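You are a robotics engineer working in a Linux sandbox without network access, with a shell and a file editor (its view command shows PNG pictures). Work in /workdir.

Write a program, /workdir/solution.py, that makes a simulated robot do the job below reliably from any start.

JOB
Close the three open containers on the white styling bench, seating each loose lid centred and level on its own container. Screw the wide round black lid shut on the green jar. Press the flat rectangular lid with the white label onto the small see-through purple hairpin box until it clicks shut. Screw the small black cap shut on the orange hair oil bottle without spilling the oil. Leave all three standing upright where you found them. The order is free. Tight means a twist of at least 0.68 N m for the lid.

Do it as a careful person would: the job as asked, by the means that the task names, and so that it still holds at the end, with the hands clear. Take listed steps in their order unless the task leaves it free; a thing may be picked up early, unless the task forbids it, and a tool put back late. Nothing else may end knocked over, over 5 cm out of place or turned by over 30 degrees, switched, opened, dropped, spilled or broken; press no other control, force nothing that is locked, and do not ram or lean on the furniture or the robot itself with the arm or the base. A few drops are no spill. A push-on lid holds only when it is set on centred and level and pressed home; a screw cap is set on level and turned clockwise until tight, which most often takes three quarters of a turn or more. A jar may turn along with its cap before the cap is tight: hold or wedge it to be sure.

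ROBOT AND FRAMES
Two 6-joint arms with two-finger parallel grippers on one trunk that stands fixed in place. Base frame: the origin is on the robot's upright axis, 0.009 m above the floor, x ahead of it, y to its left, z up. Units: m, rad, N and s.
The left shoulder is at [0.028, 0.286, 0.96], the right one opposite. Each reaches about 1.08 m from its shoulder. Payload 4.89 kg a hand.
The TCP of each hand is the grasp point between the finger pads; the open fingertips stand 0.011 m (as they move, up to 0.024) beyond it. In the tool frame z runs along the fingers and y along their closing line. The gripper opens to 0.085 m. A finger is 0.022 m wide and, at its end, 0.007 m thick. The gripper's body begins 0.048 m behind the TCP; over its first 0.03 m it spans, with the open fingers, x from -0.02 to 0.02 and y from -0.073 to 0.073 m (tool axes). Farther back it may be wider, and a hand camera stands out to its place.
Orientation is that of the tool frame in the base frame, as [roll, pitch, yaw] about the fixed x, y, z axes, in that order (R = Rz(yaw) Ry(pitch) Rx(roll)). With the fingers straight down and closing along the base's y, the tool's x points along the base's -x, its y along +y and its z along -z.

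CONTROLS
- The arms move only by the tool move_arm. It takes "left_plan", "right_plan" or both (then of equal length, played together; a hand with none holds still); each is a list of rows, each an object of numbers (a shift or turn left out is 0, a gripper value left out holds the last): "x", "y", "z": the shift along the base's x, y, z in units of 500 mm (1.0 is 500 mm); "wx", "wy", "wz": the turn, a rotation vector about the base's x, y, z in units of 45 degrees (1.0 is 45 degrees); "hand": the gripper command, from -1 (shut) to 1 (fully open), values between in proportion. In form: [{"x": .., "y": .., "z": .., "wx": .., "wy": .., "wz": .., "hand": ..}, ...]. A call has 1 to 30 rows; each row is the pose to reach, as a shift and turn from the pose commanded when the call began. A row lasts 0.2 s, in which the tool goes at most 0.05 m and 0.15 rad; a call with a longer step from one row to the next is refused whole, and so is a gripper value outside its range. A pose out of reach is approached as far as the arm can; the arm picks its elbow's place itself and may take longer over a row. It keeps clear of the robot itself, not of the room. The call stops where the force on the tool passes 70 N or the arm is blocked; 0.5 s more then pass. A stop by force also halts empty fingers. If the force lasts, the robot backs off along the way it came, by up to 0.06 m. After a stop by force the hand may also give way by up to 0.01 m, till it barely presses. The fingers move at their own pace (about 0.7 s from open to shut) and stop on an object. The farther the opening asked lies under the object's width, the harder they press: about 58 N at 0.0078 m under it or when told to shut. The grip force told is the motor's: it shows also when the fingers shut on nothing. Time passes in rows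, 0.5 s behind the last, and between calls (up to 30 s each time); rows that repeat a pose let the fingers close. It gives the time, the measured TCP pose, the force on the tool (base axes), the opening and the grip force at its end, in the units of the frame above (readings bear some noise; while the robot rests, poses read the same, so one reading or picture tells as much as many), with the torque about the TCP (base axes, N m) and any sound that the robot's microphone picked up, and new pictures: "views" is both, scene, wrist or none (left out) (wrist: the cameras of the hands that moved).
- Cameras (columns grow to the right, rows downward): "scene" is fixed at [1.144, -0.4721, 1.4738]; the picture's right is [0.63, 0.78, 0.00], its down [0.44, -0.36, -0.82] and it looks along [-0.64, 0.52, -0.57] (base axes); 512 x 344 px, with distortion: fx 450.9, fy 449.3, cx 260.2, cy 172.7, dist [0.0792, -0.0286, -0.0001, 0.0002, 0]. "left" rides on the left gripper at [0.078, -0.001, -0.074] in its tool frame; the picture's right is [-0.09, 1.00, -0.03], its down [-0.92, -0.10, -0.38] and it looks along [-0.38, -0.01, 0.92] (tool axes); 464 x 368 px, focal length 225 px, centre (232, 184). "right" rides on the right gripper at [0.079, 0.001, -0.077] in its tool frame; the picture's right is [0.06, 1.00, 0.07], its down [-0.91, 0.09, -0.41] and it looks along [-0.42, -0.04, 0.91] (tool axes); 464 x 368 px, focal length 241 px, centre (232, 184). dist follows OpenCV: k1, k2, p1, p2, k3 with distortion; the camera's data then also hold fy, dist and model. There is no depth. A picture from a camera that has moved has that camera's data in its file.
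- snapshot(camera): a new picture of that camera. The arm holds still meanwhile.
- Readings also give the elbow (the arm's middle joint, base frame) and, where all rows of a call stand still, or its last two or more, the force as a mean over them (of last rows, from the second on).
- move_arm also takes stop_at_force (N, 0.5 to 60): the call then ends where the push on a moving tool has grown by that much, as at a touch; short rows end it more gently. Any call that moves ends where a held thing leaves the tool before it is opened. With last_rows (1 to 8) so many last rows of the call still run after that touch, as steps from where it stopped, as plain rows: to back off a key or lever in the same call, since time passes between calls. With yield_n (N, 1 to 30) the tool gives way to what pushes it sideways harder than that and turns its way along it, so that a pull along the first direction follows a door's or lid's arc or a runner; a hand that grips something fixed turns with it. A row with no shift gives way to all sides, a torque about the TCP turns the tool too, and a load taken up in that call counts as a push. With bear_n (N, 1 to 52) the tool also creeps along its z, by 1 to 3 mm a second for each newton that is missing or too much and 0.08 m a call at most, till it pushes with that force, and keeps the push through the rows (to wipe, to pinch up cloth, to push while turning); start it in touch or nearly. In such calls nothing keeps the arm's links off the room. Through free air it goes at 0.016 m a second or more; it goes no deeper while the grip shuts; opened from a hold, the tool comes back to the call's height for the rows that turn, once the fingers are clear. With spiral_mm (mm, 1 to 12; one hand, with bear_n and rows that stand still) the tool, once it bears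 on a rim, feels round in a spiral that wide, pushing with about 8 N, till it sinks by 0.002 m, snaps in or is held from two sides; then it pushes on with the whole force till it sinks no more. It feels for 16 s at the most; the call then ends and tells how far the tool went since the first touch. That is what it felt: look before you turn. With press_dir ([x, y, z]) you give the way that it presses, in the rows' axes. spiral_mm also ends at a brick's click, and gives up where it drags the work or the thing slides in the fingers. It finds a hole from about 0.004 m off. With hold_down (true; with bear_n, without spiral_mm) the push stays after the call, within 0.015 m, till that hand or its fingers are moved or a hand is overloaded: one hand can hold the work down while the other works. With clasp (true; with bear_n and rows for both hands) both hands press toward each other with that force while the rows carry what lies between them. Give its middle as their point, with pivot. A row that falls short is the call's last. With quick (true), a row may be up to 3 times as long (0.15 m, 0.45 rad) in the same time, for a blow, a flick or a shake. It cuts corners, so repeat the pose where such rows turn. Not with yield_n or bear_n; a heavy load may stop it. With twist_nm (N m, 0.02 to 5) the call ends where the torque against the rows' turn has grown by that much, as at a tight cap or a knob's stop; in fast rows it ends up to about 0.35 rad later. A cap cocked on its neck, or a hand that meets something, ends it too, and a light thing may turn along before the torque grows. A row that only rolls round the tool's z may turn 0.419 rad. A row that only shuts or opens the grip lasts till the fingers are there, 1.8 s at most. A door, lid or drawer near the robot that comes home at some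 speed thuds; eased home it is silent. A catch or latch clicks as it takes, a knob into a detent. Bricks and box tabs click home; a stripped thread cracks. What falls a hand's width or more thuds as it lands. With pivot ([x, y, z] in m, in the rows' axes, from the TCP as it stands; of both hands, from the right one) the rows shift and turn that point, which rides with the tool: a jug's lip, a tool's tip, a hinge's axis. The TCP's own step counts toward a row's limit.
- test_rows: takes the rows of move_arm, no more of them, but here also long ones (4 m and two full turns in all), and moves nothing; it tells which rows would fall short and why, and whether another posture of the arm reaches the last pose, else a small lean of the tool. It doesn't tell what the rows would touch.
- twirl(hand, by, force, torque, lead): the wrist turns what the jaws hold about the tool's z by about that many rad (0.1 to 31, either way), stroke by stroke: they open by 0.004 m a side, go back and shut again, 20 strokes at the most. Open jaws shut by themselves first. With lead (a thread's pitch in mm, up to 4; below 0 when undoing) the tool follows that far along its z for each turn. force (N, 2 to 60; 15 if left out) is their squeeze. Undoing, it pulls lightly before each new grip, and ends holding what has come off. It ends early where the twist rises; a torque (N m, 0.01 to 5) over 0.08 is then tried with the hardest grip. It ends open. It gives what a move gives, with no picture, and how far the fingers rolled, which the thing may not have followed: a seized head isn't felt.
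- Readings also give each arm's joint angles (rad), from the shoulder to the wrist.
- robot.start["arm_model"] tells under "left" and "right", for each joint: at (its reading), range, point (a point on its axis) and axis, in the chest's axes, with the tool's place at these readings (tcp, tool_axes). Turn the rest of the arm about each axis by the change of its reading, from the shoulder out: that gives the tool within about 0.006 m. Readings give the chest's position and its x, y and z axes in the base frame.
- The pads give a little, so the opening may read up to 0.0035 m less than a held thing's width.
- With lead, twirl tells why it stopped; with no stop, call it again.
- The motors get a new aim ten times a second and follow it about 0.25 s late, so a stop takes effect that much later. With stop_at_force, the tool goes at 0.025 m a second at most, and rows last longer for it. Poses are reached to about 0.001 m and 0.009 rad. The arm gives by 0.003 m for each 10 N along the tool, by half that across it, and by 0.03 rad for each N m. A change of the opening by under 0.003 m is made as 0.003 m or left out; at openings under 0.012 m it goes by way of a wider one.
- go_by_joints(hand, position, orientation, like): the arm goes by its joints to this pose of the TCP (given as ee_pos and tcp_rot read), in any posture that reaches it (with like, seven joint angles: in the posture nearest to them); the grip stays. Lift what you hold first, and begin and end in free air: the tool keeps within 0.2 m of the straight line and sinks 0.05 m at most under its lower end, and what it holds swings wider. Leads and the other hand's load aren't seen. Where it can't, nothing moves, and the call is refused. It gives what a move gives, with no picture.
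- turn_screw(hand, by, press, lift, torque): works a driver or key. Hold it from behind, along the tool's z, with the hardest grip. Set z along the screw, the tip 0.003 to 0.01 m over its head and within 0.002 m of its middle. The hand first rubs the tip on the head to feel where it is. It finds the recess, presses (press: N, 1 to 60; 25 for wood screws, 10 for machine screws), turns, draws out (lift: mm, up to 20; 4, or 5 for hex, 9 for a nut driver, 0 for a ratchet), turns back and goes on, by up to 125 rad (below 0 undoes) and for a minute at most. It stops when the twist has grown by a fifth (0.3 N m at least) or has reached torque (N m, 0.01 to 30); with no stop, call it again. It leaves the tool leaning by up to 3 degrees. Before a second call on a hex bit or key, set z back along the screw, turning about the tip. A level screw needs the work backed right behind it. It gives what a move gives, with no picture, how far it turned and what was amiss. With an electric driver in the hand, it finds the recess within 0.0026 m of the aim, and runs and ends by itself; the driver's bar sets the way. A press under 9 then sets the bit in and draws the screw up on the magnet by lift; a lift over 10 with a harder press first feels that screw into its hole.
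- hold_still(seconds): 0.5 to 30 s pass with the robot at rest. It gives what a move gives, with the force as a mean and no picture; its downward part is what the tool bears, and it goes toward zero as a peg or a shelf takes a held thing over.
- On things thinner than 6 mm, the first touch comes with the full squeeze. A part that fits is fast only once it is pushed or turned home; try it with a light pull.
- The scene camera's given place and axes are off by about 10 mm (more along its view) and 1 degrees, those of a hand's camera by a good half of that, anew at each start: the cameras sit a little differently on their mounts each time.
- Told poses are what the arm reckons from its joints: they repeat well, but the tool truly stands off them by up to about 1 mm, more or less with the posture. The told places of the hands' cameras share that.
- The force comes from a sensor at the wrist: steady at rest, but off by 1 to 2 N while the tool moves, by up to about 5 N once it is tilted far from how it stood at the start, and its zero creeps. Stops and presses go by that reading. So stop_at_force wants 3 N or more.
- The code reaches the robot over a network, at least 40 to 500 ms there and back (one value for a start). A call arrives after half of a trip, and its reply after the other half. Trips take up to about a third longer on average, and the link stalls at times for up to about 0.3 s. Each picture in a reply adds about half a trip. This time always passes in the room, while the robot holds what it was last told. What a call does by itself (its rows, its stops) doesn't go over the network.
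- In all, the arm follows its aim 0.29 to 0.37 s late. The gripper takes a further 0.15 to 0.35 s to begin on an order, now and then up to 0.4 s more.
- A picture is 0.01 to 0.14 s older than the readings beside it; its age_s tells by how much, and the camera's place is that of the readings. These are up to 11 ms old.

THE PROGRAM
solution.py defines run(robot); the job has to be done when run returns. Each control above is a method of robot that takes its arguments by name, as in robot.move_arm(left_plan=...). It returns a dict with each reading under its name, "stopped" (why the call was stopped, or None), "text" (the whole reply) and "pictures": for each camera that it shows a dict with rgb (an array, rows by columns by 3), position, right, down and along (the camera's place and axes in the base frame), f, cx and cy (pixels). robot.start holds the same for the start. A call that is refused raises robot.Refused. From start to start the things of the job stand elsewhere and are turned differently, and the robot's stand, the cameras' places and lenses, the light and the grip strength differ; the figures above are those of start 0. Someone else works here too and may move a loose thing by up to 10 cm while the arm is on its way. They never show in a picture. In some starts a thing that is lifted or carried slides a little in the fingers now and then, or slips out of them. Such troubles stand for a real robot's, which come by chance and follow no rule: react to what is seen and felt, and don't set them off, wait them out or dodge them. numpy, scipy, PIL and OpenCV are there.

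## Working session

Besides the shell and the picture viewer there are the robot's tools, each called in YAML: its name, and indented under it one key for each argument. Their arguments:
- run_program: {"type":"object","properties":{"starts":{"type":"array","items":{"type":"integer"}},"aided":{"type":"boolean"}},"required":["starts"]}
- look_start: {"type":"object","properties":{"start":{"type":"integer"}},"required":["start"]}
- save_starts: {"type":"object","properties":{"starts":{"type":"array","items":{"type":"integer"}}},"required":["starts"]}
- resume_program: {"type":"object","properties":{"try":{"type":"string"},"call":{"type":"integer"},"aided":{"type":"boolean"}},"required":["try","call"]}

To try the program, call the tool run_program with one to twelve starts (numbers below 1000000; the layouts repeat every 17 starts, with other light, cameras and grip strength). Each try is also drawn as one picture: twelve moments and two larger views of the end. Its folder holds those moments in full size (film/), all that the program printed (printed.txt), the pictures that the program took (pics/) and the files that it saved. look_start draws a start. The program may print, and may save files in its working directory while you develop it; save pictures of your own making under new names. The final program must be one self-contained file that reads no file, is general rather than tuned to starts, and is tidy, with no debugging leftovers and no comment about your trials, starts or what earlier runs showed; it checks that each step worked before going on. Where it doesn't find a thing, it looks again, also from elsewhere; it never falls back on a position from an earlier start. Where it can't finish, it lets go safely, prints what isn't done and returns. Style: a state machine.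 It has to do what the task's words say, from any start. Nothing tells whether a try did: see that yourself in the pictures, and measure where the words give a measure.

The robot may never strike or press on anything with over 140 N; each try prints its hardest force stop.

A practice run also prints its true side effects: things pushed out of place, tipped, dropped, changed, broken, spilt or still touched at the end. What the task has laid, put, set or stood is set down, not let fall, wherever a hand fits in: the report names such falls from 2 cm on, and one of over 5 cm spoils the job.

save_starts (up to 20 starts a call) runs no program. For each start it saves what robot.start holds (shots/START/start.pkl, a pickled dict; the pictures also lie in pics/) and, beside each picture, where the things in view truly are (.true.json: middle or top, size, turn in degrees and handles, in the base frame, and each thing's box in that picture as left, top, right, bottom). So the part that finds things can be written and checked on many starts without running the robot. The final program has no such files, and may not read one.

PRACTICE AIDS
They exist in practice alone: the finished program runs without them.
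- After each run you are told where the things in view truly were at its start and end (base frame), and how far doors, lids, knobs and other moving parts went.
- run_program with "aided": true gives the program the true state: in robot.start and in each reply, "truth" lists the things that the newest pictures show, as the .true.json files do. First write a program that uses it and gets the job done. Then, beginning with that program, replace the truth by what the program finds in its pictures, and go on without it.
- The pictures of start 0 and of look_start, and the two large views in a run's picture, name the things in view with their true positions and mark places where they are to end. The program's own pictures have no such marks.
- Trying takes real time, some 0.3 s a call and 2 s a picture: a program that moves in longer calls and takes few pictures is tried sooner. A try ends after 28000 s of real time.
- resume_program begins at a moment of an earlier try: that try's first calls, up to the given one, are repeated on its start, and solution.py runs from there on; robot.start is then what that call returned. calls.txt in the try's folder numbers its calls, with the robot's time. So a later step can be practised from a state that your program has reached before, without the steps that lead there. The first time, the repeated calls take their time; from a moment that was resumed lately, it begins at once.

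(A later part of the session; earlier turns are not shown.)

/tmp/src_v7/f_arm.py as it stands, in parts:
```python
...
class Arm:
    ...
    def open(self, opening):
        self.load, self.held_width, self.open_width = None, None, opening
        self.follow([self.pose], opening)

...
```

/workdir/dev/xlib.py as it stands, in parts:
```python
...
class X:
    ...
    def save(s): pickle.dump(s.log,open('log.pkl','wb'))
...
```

run_program:
  starts: [216,217,218,219,220,221,222,223,224,225,226,227]

```text
start 216: the program ran to its end; ended at 611 s after 256 calls; force stops 0; side effects: none; picture: runs/038_start216/film.png
truly, at the start (base frame, m): hair clay jar middle [0.835, -0.112, 0.728], turned 43.0 degrees; hairpin box middle [0.757, -0.254, 0.722], turned 11.0 degrees; hair oil bottle middle [0.769, 0.257, 0.761], turned -129.0 degrees; brush pot middle [0.745, 0.444, 0.769], turned -84.0 degrees; lid middle [0.814, 0.186, 0.713], turned -87.0 degrees; hairpin middle [0.755, -0.244, 0.708], turned 14.0 degrees; hairpin middle [0.757, -0.254, 0.708], turned 10.0 degrees; hairpin middle [0.759, -0.264, 0.708], turned 6.0 degrees; lid middle [0.723, 0.035, 0.711], turned -49.0 degrees; hairpin box lid middle [0.75, -0.148, 0.707], turned -57.0 degrees; paddle brush middle [0.911, 0.199, 0.719], turned -69.0 degrees; purple clip jaw middle [0.916, -0.255, 0.716], turned to -0.0 degrees (shut 0.0, open 32.0); sectioning clip middle [0.916, -0.255, 0.706], turned 168.0 degrees
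truly, at the end (base frame, m): hair clay jar middle [0.836, -0.112, 0.728], turned 41.0 degrees; hairpin box middle [0.757, -0.254, 0.722], turned 11.0 degrees; hair oil bottle middle [0.769, 0.257, 0.761], turned -136.0 degrees; brush pot middle [0.745, 0.444, 0.769], turned -84.0 degrees; lid middle [0.769, 0.257, 0.812], turned -4.0 degrees; hairpin box lid middle [0.757, -0.254, 0.743], turned 11.0 degrees
truly, parts that move: purple clip jaw turns from 0 (shut) to 32 (open) degrees: -0 at the start, -0 to -0 on the way, -0 at the end; teal straightener arm turns from -6 (shut) to 0 (open) degrees: -6 at the start, -6 to -6 on the way, -6 at the end; teal straightener switch turns from -10 (shut) to 10 (open) degrees: -10 at the start, -10 to -10 on the way, -10 at the end; curling tong switch turns from -10 (shut) to 10 (open) degrees: -10 at the start, -10 to -10 on the way, -10 at the end; curling tong lever turns from 0 (shut) to 22 (open) degrees: -0 at the start, -0 to -0 on the way, -0 at the end; brush drawer slides from 0 (shut) to 350 (open) mm: 0 at the start, 0 to 0 on the way, 0 at the end; red dryer heat switch turns from -10 (shut) to 10 (open) degrees: -10 at the start, -10 to -10 on the way, -10 at the end; red dryer power switch turns from -10 (shut) to 10 (open) degrees: -10 at the start, -10 to -10 on the way, -10 at the end
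The jar lid is tightened with 1.25 N m.
The cap is tightened with 0.98 N m.
All three are closed and in their places.

start 217: the program ran to its end; ended at 617 s after 260 calls; force stops 0; side effects: none; picture: runs/038_start217/film.png
truly, at the start (base frame, m): hair clay jar middle [0.871, 0.121, 0.905], turned 106.0 degrees; hairpin box middle [0.857, -0.349, 0.898], turned 110.0 degrees; hair oil bottle middle [0.914, 0.246, 0.947], turned -102.0 degrees; lid middle [0.814, 0.28, 0.887], turned -73.0 degrees
truly, at the end (base frame, m): hair clay jar middle [0.871, 0.121, 0.905], turned 103.0 degrees; hairpin box middle [0.857, -0.35, 0.898], turned 110.0 degrees; hair oil bottle middle [0.914, 0.246, 0.947], turned -120.0 degrees; hairpin box lid middle [0.857, -0.35, 0.924], turned -70.0 degrees; brush pot middle [0.902, -0.55, 0.952], turned 149.0 degrees
truly, parts that move: teal straightener arm turns from -6 (shut) to 0 (open) degrees: -6 at the start, -6 to -6 on the way, -6 at the end; teal straightener switch turns from -10 (shut) to 10 (open) degrees: -10 at the start, -10 to -10 on the way, -10 at the end; curling tong lever turns from 0 (shut) to 22 (open) degrees: -0 at the start, -0 to -0 on the way, -0 at the end; curling tong switch turns from -10 (shut) to 10 (open) degrees: -10 at the start, -10 to -10 on the way, -10 at the end; brush drawer slides from 0 (shut) to 393 (open) mm: 0 at the start, 0 to 0 on the way, 0 at the end; purple clip jaw turns from 0 (shut) to 32 (open) degrees: -0 at the start, -0 to -0 on the way, -0 at the end; orange clip jaw turns from 0 (shut) to 32 (open) degrees: -0 at the start, -0 to -0 on the way, -0 at the end; teal clip jaw turns from 0 (shut) to 32 (open) degrees: -0 at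 the start, -0 to -0 on the way, -0 at the end
The jar lid is tightened with 1.29 N m.
The cap is tightened with 0.90 N m.
All three are closed and in their places.

start 218: the program ran to its end; ended at 608 s after 251 calls; force stops 0; side effects: none; picture: runs/038_start218/film.png
truly, at the start (base frame, m): hair clay jar middle [0.887, -0.016, 0.937], turned -8.0 degrees; hairpin box middle [0.746, -0.384, 0.93], turned -41.0 degrees; hair oil bottle middle [0.856, 0.082, 0.98], turned 79.0 degrees; hairpin middle [0.739, -0.393, 0.913], turned -46.0 degrees; hairpin box lid middle [0.778, -0.286, 0.911], turned -74.0 degrees; lid middle [0.764, -0.038, 0.916], turned -60.0 degrees
truly, at the end (base frame, m): hair clay jar middle [0.887, -0.014, 0.937], turned -21.0 degrees; hairpin box middle [0.745, -0.383, 0.93], turned -41.0 degrees; hair oil bottle middle [0.856, 0.081, 0.98], turned 58.0 degrees; hairpin box lid middle [0.745, -0.383, 0.957], turned -42.0 degrees; hairpin middle [0.726, -0.392, 0.914], turned -42.0 degrees; hairpin middle [0.735, -0.381, 0.913], turned -35.0 degrees; hairpin middle [0.743, -0.375, 0.914], turned -27.0 degrees
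truly, parts that move: teal clip jaw turns from 0 (shut) to 32 (open) degrees: -0 at the start, -0 to -0 on the way, -0 at the end; purple clip jaw turns from 0 (shut) to 32 (open) degrees: -0 at the start, -0 to -0 on the way, -0 at the end; teal straightener arm turns from -6 (shut) to 0 (open) degrees: -6 at the start, -6 to -6 on the way, -6 at the end; teal straightener switch turns from -10 (shut) to 10 (open) degrees: -10 at the start, -10 to -10 on the way, -10 at the end; curling tong lever turns from 0 (shut) to 22 (open) degrees: -0 at the start, -0 to -0 on the way, -0 at the end; orange clip jaw turns from 0 (shut) to 32 (open) degrees: -0 at the start, -0 to -0 on the way, -0 at the end; roller drawer slides from 0 (shut) to 409 (open) mm: 0 at the start, 0 to 0 on the way, 0 at the end
The jar lid is tightened with 1.38 N m.
The cap is tightened with 1.02 N m.
All three are closed and in their places.

start 219: the program ran to its end; ended at 594 s after 253 calls; force stops 0; side effects: none; picture: runs/038_start219/film.png
truly, at the start (base frame, m): hair clay jar middle [0.919, -0.048, 0.815], turned -73.0 degrees; hairpin box middle [0.827, -0.387, 0.809], turned 72.0 degrees; hair oil bottle middle [0.821, 0.24, 0.852], turned 25.0 degrees; lid middle [0.825, 0.105, 0.799], turned -104.0 degrees; brush pot middle [0.899, 0.399, 0.856], turned 44.0 degrees; hairpin box lid middle [0.833, -0.234, 0.792], turned -68.0 degrees; hairpin middle [0.817, -0.384, 0.794], turned 75.0 degrees
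truly, at the end (base frame, m): hair clay jar middle [0.919, -0.047, 0.815], turned -79.0 degrees; hairpin box middle [0.827, -0.387, 0.809], turned 72.0 degrees; hair oil bottle middle [0.82, 0.239, 0.852], turned 10.0 degrees; hairpin box lid middle [0.827, -0.387, 0.832], turned -108.0 degrees; lid middle [0.82, 0.239, 0.909], turned -29.0 degrees; brush pot middle [0.899, 0.399, 0.856], turned 44.0 degrees
truly, parts that move: teal straightener switch turns from -10 (shut) to 10 (open) degrees: -10 at the start, -10 to -10 on the way, -10 at the end; teal straightener arm turns from -6 (shut) to 0 (open) degrees: -6 at the start, -6 to -6 on the way, -6 at the end; curling tong lever turns from 0 (shut) to 22 (open) degrees: -0 at the start, -0 to -0 on the way, -0 at the end; brush drawer slides from 0 (shut) to 365 (open) mm: 0 at the start, 0 to 0 on the way, 0 at the end; curling tong switch turns from -10 (shut) to 10 (open) degrees: -10 at the start, -10 to -10 on the way, -10 at the end; purple clip jaw turns from 0 (shut) to 32 (open) degrees: -0 at the start, -0 to -0 on the way, -0 at the end; orange clip jaw turns from 0 (shut) to 32 (open) degrees: -0 at the start, -0 to -0 on the way, -0 at the end; teal clip jaw turns from 0 (shut) to 32 (open) degrees: -0 at the start, -0 to -0 on the way, -0 at the end
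The jar lid is tightened with 1.32 N m.
The cap is tightened with 0.99 N m.
All three are closed and in their places.

start 220: the program ran to its end; ended at 592 s after 255 calls; force stops 0; side effects: none; picture: runs/038_start220/film.png
truly, at the start (base frame, m): hair clay jar middle [0.879, -0.153, 0.905], turned -117.0 degrees; hairpin box middle [0.842, -0.582, 0.898], turned -147.0 degrees; hair oil bottle middle [0.841, 0.239, 0.946], turned -164.0 degrees; lid middle [0.766, 0.052, 0.887], turned -89.0 degrees; brush pot middle [0.728, -0.431, 0.953], turned 143.0 degrees; lid middle [0.74, -0.14, 0.884], turned -39.0 degrees; hairpin box lid middle [0.773, -0.307, 0.88], turned -60.0 degrees
truly, at the end (base frame, m): hair clay jar middle [0.88, -0.152, 0.905], turned -122.0 degrees; hairpin box middle [0.842, -0.582, 0.898], turned -147.0 degrees; hair oil bottle middle [0.835, 0.239, 0.946], turned -173.0 degrees; brush pot middle [0.728, -0.431, 0.953], turned 143.0 degrees; hairpin box lid middle [0.842, -0.582, 0.924], turned 33.0 degrees; lid middle [0.835, 0.239, 1.009], turned -7.0 degrees
truly, parts that move: teal clip jaw turns from 0 (shut) to 32 (open) degrees: -0 at the start, -0 to -0 on the way, -0 at the end; teal straightener arm turns from -6 (shut) to 0 (open) degrees: -6 at the start, -6 to -6 on the way, -6 at the end; teal straightener switch turns from -10 (shut) to 10 (open) degrees: -10 at the start, -10 to -10 on the way, -10 at the end; curling tong lever turns from 0 (shut) to 22 (open) degrees: -0 at the start, -0 to -0 on the way, -0 at the end; curling tong switch turns from -10 (shut) to 10 (open) degrees: -10 at the start, -10 to -10 on the way, -10 at the end; purple clip jaw turns from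 0 (shut) to 32 (open) degrees: -0 at the start, -0 to -0 on the way, -0 at the end; orange clip jaw turns from 0 (shut) to 32 (open) degrees: -0 at the start, -0 to -0 on the way, -0 at the end; roller drawer slides from 0 (shut) to 404 (open) mm: 0 at the start, 0 to 0 on the way, 0 at the end
The jar lid is tightened with 1.50 N m.
The cap is tightened with 0.94 N m.
All three are closed and in their places.

start 221: the program ran to its end; ended at 649 s after 275 calls; force stops 0; side effects: none; picture: runs/038_start221/film.png
truly, at the start (base frame, m): hair clay jar middle [0.84, -0.009, 0.895], turned 30.0 degrees; hairpin box middle [0.685, -0.252, 0.888], turned -82.0 degrees; hair oil bottle middle [0.768, 0.126, 0.936], turned -57.0 degrees; lid middle [0.702, 0.268, 0.877], turned -88.0 degrees; hairpin middle [0.674, -0.253, 0.871], turned -87.0 degrees; hairpin middle [0.685, -0.252, 0.871], turned -83.0 degrees; hairpin middle [0.697, -0.25, 0.871], turned -79.0 degrees; brush pot middle [0.812, 0.334, 0.937], turned -43.0 degrees; lid middle [0.736, 0.022, 0.874], turned -65.0 degrees; hairpin box lid middle [0.747, -0.125, 0.87], turned -40.0 degrees
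truly, at the end (base frame, m): hair clay jar middle [0.84, -0.01, 0.895], turned 15.0 degrees; hairpin box middle [0.686, -0.251, 0.888], turned -82.0 degrees; hair oil bottle middle [0.769, 0.126, 0.936], turned -60.0 degrees; hairpin box lid middle [0.686, -0.251, 0.914], turned -82.0 degrees; brush pot middle [0.812, 0.334, 0.937], turned -43.0 degrees; hairpin middle [0.675, -0.253, 0.871], turned -87.0 degrees; hairpin middle [0.686, -0.251, 0.871], turned -83.0 degrees; hairpin middle [0.698, -0.25, 0.871], turned -79.0 degrees; lid middle [0.769, 0.126, 0.999], turned 3.0 degrees
truly, parts that move: purple clip jaw turns from 0 (shut) to 32 (open) degrees: -0 at the start, -0 to -0 on the way, -0 at the end; teal clip jaw turns from 0 (shut) to 32 (open) degrees: -0 at the start, -0 to -0 on the way, -0 at the end; teal straightener arm turns from -6 (shut) to 0 (open) degrees: -6 at the start, -6 to -6 on the way, -6 at the end; curling tong lever turns from 0 (shut) to 22 (open) degrees: -0 at the start, -0 to -0 on the way, -0 at the end; teal straightener switch turns from -10 (shut) to 10 (open) degrees: -10 at the start, -10 to -10 on the way, -10 at the end; orange clip jaw turns from 0 (shut) to 32 (open) degrees: -0 at the start, -0 to -0 on the way, -0 at the end; roller drawer slides from 0 (shut) to 403 (open) mm: 0 at the start, 0 to 0 on the way, 0 at the end
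The jar lid is tightened with 1.41 N m.
The cap is tightened with 0.98 N m.
All three are closed and in their places.

start 222: the program ran to its end; ended at 564 s after 257 calls; force stops 0; side effects: none; picture: runs/038_start222/film.png
truly, at the start (base frame, m): hair clay jar middle [0.87, -0.141, 0.824], turned 46.0 degrees; hairpin box middle [0.889, -0.484, 0.818], turned -84.0 degrees; hair oil bottle middle [0.757, 0.154, 0.861], turned -103.0 degrees; lid middle [0.733, 0.244, 0.808], turned -104.0 degrees; lid middle [0.721, -0.017, 0.805], turned -90.0 degrees; brush pot middle [0.718, -0.517, 0.871], turned 78.0 degrees; hairpin box lid middle [0.733, -0.129, 0.801], turned -135.0 degrees; paddle brush middle [0.962, 0.231, 0.815], turned -50.0 degrees
truly, at the end (base frame, m): hair clay jar middle [0.87, -0.14, 0.824], turned 42.0 degrees; hairpin box middle [0.89, -0.484, 0.818], turned -84.0 degrees; hair oil bottle middle [0.757, 0.154, 0.861], turned -110.0 degrees; brush pot middle [0.718, -0.517, 0.871], turned 78.0 degrees; hairpin box lid middle [0.89, -0.484, 0.841], turned -84.0 degrees; lid middle [0.757, 0.154, 0.918], turned -21.0 degrees
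truly, parts that move: teal straightener arm turns from -6 (shut) to 0 (open) degrees: -6 at the start, -6 to -6 on the way, -6 at the end; teal straightener switch turns from -10 (shut) to 10 (open) degrees: -10 at the start, -10 to -10 on the way, -10 at the end; curling tong lever turns from 0 (shut) to 22 (open) degrees: -0 at the start, -0 to -0 on the way, -0 at the end; curling tong switch turns from -10 (shut) to 10 (open) degrees: -10 at the start, -10 to -10 on the way, -10 at the end; brush drawer slides from 0 (shut) to 407 (open) mm: 0 at the start, 0 to 0 on the way, 0 at the end; teal clip jaw turns from 0 (shut) to 32 (open) degrees: -0 at the start, -0 to -0 on the way, -0 at the end; purple clip jaw turns from 0 (shut) to 32 (open) degrees: -0 at the start, -0 to -0 on the way, -0 at the end; orange clip jaw turns from 0 (shut) to 32 (open) degrees: -0 at the start, -0 to -0 on the way, -0 at the end
The jar lid is tightened with 1.30 N m.
The cap is tightened with 0.96 N m.
All three are closed and in their places.

start 223: the program ran to its end; ended at 570 s after 268 calls; force stops 0; side effects: none; picture: runs/038_start223/film.png
truly, at the start (base frame, m): hair clay jar middle [0.886, 0.112, 0.848], turned -63.0 degrees; hairpin box middle [0.857, -0.145, 0.842], turned 94.0 degrees; hair oil bottle middle [0.809, 0.225, 0.887], turned 119.0 degrees; hairpin box lid middle [0.785, -0.026, 0.825], turned -135.0 degrees; lid middle [0.776, 0.087, 0.829], turned -85.0 degrees; hairpin middle [0.846, -0.146, 0.826], turned 97.0 degrees; hairpin middle [0.857, -0.145, 0.826], turned 93.0 degrees; lid middle [0.78, 0.333, 0.831], turned -71.0 degrees
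truly, at the end (base frame, m): hair clay jar middle [0.886, 0.113, 0.848], turned -83.0 degrees; hairpin box middle [0.858, -0.145, 0.842], turned 94.0 degrees; hair oil bottle middle [0.809, 0.225, 0.887], turned 126.0 degrees; brush pot middle [0.824, -0.381, 0.892], turned -49.0 degrees; lid middle [0.809, 0.225, 0.945], turned 23.0 degrees
truly, parts that move: teal straightener arm turns from -6 (shut) to 0 (open) degrees: -6 at the start, -6 to -6 on the way, -6 at the end; curling tong lever turns from 0 (shut) to 22 (open) degrees: -0 at the start, -0 to -0 on the way, -0 at the end; teal straightener switch turns from -10 (shut) to 10 (open) degrees: -10 at the start, -10 to -10 on the way, -10 at the end; brush drawer slides from 0 (shut) to 361 (open) mm: 0 at the start, 0 to 0 on the way, 0 at the end; teal clip jaw turns from 0 (shut) to 32 (open) degrees: -0 at the start, -0 to -0 on the way, -0 at the end; purple clip jaw turns from 0 (shut) to 32 (open) degrees: -0 at the start, -0 to -0 on the way, -0 at the end; orange clip jaw turns from 0 (shut) to 32 (open) degrees: -0 at the start, -0 to -0 on the way, -0 at the end; roller drawer slides from 0 (shut) to 361 (open) mm: 0 at the start, 0 to 0 on the way, 0 at the end
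The jar lid is tightened with 1.38 N m.
The cap is tightened with 0.95 N m.
All three are closed and in their places.

start 224: the program ran to its end; ended at 699 s after 252 calls; force stops 0; side effects: none; picture: runs/038_start224/film.png
truly, at the start (base frame, m): hair clay jar middle [0.872, -0.263, 0.816], turned -86.0 degrees; hairpin box middle [0.892, -0.437, 0.81], turned 106.0 degrees; hair oil bottle middle [0.907, -0.093, 0.853], turned 2.0 degrees; hairpin box lid middle [0.753, -0.299, 0.793], turned -125.0 degrees
truly, at the end (base frame, m): hair clay jar middle [0.872, -0.265, 0.816], turned -100.0 degrees; hairpin box middle [0.893, -0.437, 0.81], turned 106.0 degrees; hair oil bottle middle [0.907, -0.093, 0.853], turned -11.0 degrees; hairpin box lid middle [0.893, -0.437, 0.833], turned -74.0 degrees
truly, parts that move: teal straightener switch turns from -10 (shut) to 10 (open) degrees: -10 at the start, -10 to -10 on the way, -10 at the end; teal straightener arm turns from -6 (shut) to 0 (open) degrees: -6 at the start, -6 to -6 on the way, -6 at the end; curling tong lever turns from 0 (shut) to 22 (open) degrees: -0 at the start, -0 to -0 on the way, -0 at the end; brush drawer slides from 0 (shut) to 365 (open) mm: 0 at the start, 0 to 0 on the way, 0 at the end; curling tong switch turns from -10 (shut) to 10 (open) degrees: -10 at the start, -10 to -10 on the way, -10 at the end; purple clip jaw turns from 0 (shut) to 32 (open) degrees: -0 at the start, -0 to -0 on the way, -0 at the end; orange clip jaw turns from 0 (shut) to 32 (open) degrees: -0 at the start, -0 to -0 on the way, -0 at the end; teal clip jaw turns from 0 (shut) to 32 (open) degrees: -0 at the start, -0 to -0 on the way, -0 at the end
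The jar lid is tightened with 1.32 N m.
The cap is tightened with 1.04 N m.
All three are closed and in their places.

start 225: the program ran to its end; ended at 607 s after 263 calls; force stops 0; side effects: none; picture: runs/038_start225/film.png
truly, at the start (base frame, m): hair clay jar middle [0.877, -0.011, 0.945], turned -177.0 degrees; hairpin box middle [0.85, -0.232, 0.937], turned 162.0 degrees; hair oil bottle middle [0.757, -0.062, 0.987], turned -86.0 degrees; hairpin box lid middle [0.742, -0.175, 0.918], turned -101.0 degrees
truly, at the end (base frame, m): hair clay jar middle [0.878, -0.012, 0.945], turned -179.0 degrees; hairpin box middle [0.85, -0.232, 0.937], turned 162.0 degrees; hair oil bottle middle [0.758, -0.062, 0.987], turned -94.0 degrees; brush pot middle [0.81, -0.412, 0.992], turned 34.0 degrees
truly, parts that move: purple clip jaw turns from 0 (shut) to 32 (open) degrees: -0 at the start, -0 to -0 on the way, -0 at the end; teal clip jaw turns from 0 (shut) to 32 (open) degrees: -0 at the start, -0 to -0 on the way, -0 at the end; teal straightener arm turns from -6 (shut) to 0 (open) degrees: -6 at the start, -6 to -6 on the way, -6 at the end; teal straightener switch turns from -10 (shut) to 10 (open) degrees: -10 at the start, -10 to -10 on the way, -10 at the end; curling tong lever turns from 0 (shut) to 22 (open) degrees: -0 at the start, -0 to -0 on the way, -0 at the end; curling tong switch turns from -10 (shut) to 10 (open) degrees: -10 at the start, -10 to -10 on the way, -10 at the end; brush drawer slides from 0 (shut) to 401 (open) mm: 0 at the start, 0 to 0 on the way, 0 at the end; orange clip jaw turns from 0 (shut) to 32 (open) degrees: -0 at the start, -0 to -0 on the way, -0 at the end
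The jar lid is tightened with 1.30 N m.
The cap is tightened with 1.00 N m.
All three are closed and in their places.

start 226: the program ran to its end; ended at 585 s after 257 calls; force stops 0; side effects: none; picture: runs/038_start226/film.png
truly, at the start (base frame, m): hair clay jar middle [0.863, -0.139, 0.716], turned 94.0 degrees; hairpin box middle [0.846, -0.332, 0.71], turned 139.0 degrees; hair oil bottle middle [0.833, 0.007, 0.748], turned 1.0 degrees; lid middle [0.75, 0.124, 0.702], turned -69.0 degrees; hairpin box lid middle [0.751, -0.21, 0.696], turned -58.0 degrees; hairpin middle [0.839, -0.34, 0.697], turned 142.0 degrees; hairpin middle [0.846, -0.332, 0.697], turned 138.0 degrees; hairpin middle [0.853, -0.324, 0.697], turned 134.0 degrees; brush pot middle [0.856, 0.16, 0.751], turned 112.0 degrees; lid middle [0.77, -0.081, 0.699], turned -57.0 degrees
truly, at the end (base frame, m): hair clay jar middle [0.864, -0.138, 0.716], turned 90.0 degrees; hairpin box middle [0.846, -0.332, 0.71], turned 139.0 degrees; hair oil bottle middle [0.834, 0.008, 0.748], turned -12.0 degrees; hairpin box lid middle [0.846, -0.332, 0.731], turned -41.0 degrees
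truly, parts that move: teal straightener switch turns from -10 (shut) to 10 (open) degrees: -10 at the start, -10 to -10 on the way, -10 at the end; teal straightener arm turns from -6 (shut) to 0 (open) degrees: -6 at the start, -6 to -6 on the way, -6 at the end; curling tong switch turns from -10 (shut) to 10 (open) degrees: -10 at the start, -10 to -10 on the way, -10 at the end; curling tong lever turns from 0 (shut) to 22 (open) degrees: -0 at the start, -0 to -0 on the way, -0 at the end; brush drawer slides from 0 (shut) to 354 (open) mm: 0 at the start, 0 to 0 on the way, 0 at the end; red dryer heat switch turns from -10 (shut) to 10 (open) degrees: -10 at the start, -10 to -10 on the way, -10 at the end; red dryer power switch turns from -10 (shut) to 10 (open) degrees: -10 at the start, -10 to -10 on the way, -10 at the end; teal clip jaw turns from 0 (shut) to 32 (open) degrees: -0 at the start, -0 to -0 on the way, -0 at the end
The jar lid is tightened with 1.25 N m.
The cap is tightened with 0.95 N m.
All three are closed and in their places.

start 227: the program ran to its end; ended at 579 s after 259 calls; force stops 0; side effects: none; picture: runs/038_start227/film.png
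truly, at the start (base frame, m): hair clay jar middle [0.851, -0.285, 0.818], turned -158.0 degrees; hairpin box middle [0.78, -0.435, 0.812], turned -65.0 degrees; hair oil bottle middle [0.887, -0.053, 0.856], turned -61.0 degrees; hairpin box lid middle [0.766, -0.252, 0.795], turned -111.0 degrees; lid middle [0.729, -0.032, 0.799], turned -48.0 degrees
truly, at the end (base frame, m): hair clay jar middle [0.851, -0.286, 0.818], turned -161.0 degrees; hairpin box middle [0.779, -0.437, 0.812], turned -65.0 degrees; hair oil bottle middle [0.889, -0.053, 0.856], turned -76.0 degrees; hairpin box lid middle [0.779, -0.437, 0.835], turned -65.0 degrees; lid middle [0.851, -0.286, 0.841], turned 41.0 degrees; hair roller middle [0.89, -0.56, 0.811], turned 91.0 degrees
truly, parts that move: teal straightener switch turns from -10 (shut) to 10 (open) degrees: -10 at the start, -10 to -10 on the way, -10 at the end; teal straightener arm turns from -6 (shut) to 0 (open) degrees: -6 at the start, -6 to -6 on the way, -6 at the end; curling tong switch turns from -10 (shut) to 10 (open) degrees: -10 at the start, -10 to -10 on the way, -10 at the end; curling tong lever turns from 0 (shut) to 22 (open) degrees: -0 at the start, -0 to -0 on the way, -0 at the end; brush drawer slides from 0 (shut) to 370 (open) mm: 0 at the start, 0 to 0 on the way, 0 at the end; purple clip jaw turns from 0 (shut) to 32 (open) degrees: -0 at the start, -0 to -0 on the way, -0 at the end; orange clip jaw turns from 0 (shut) to 32 (open) degrees: -0 at the start, -0 to -0 on the way, -0 at the end; teal clip jaw turns from 0 (shut) to 32 (open) degrees: -0 at the start, -0 to -0 on the way, -0 at the end
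The jar lid is tightened with 1.26 N m.
The cap is tightened with 0.92 N m.
All three are closed and in their places.
```

```bash
cd /workdir && ls runs/038_start216/film; cat > dev/ends.py <<'E'
import sys,glob
from PIL import Image, ImageDraw
ds=sorted(glob.glob(f'/workdir/runs/{sys.argv[1]}_start*'))
im=Image.new('RGB',(520*3,350*((len(ds)+2)//3)))
for i,d in enumerate(ds):
    fs=sorted(glob.glob(d+'/film/*.png')); fs=[f for f in fs if 'end' not in f.split('/')[-1]] or fs
    p=Image.open(fs[-1]).convert('RGB'); p.thumbnail((516,346)); ImageDraw.Draw(p).text((4,14),d.split('_')[-1],fill='yellow')
    im.paste(p,(520*(i%3),350*(i//3)))
im.save('/workdir/dev/a.png')
E
python3 dev/ends.py 038
```

```text
00_0s.png
01_27s.png
02_54s.png
03_81s.png
04_107s.png
05_143s.png
06_194s.png
07_244s.png
08_319s.png
09_398s.png
10_500s.png
11_611s.png
```

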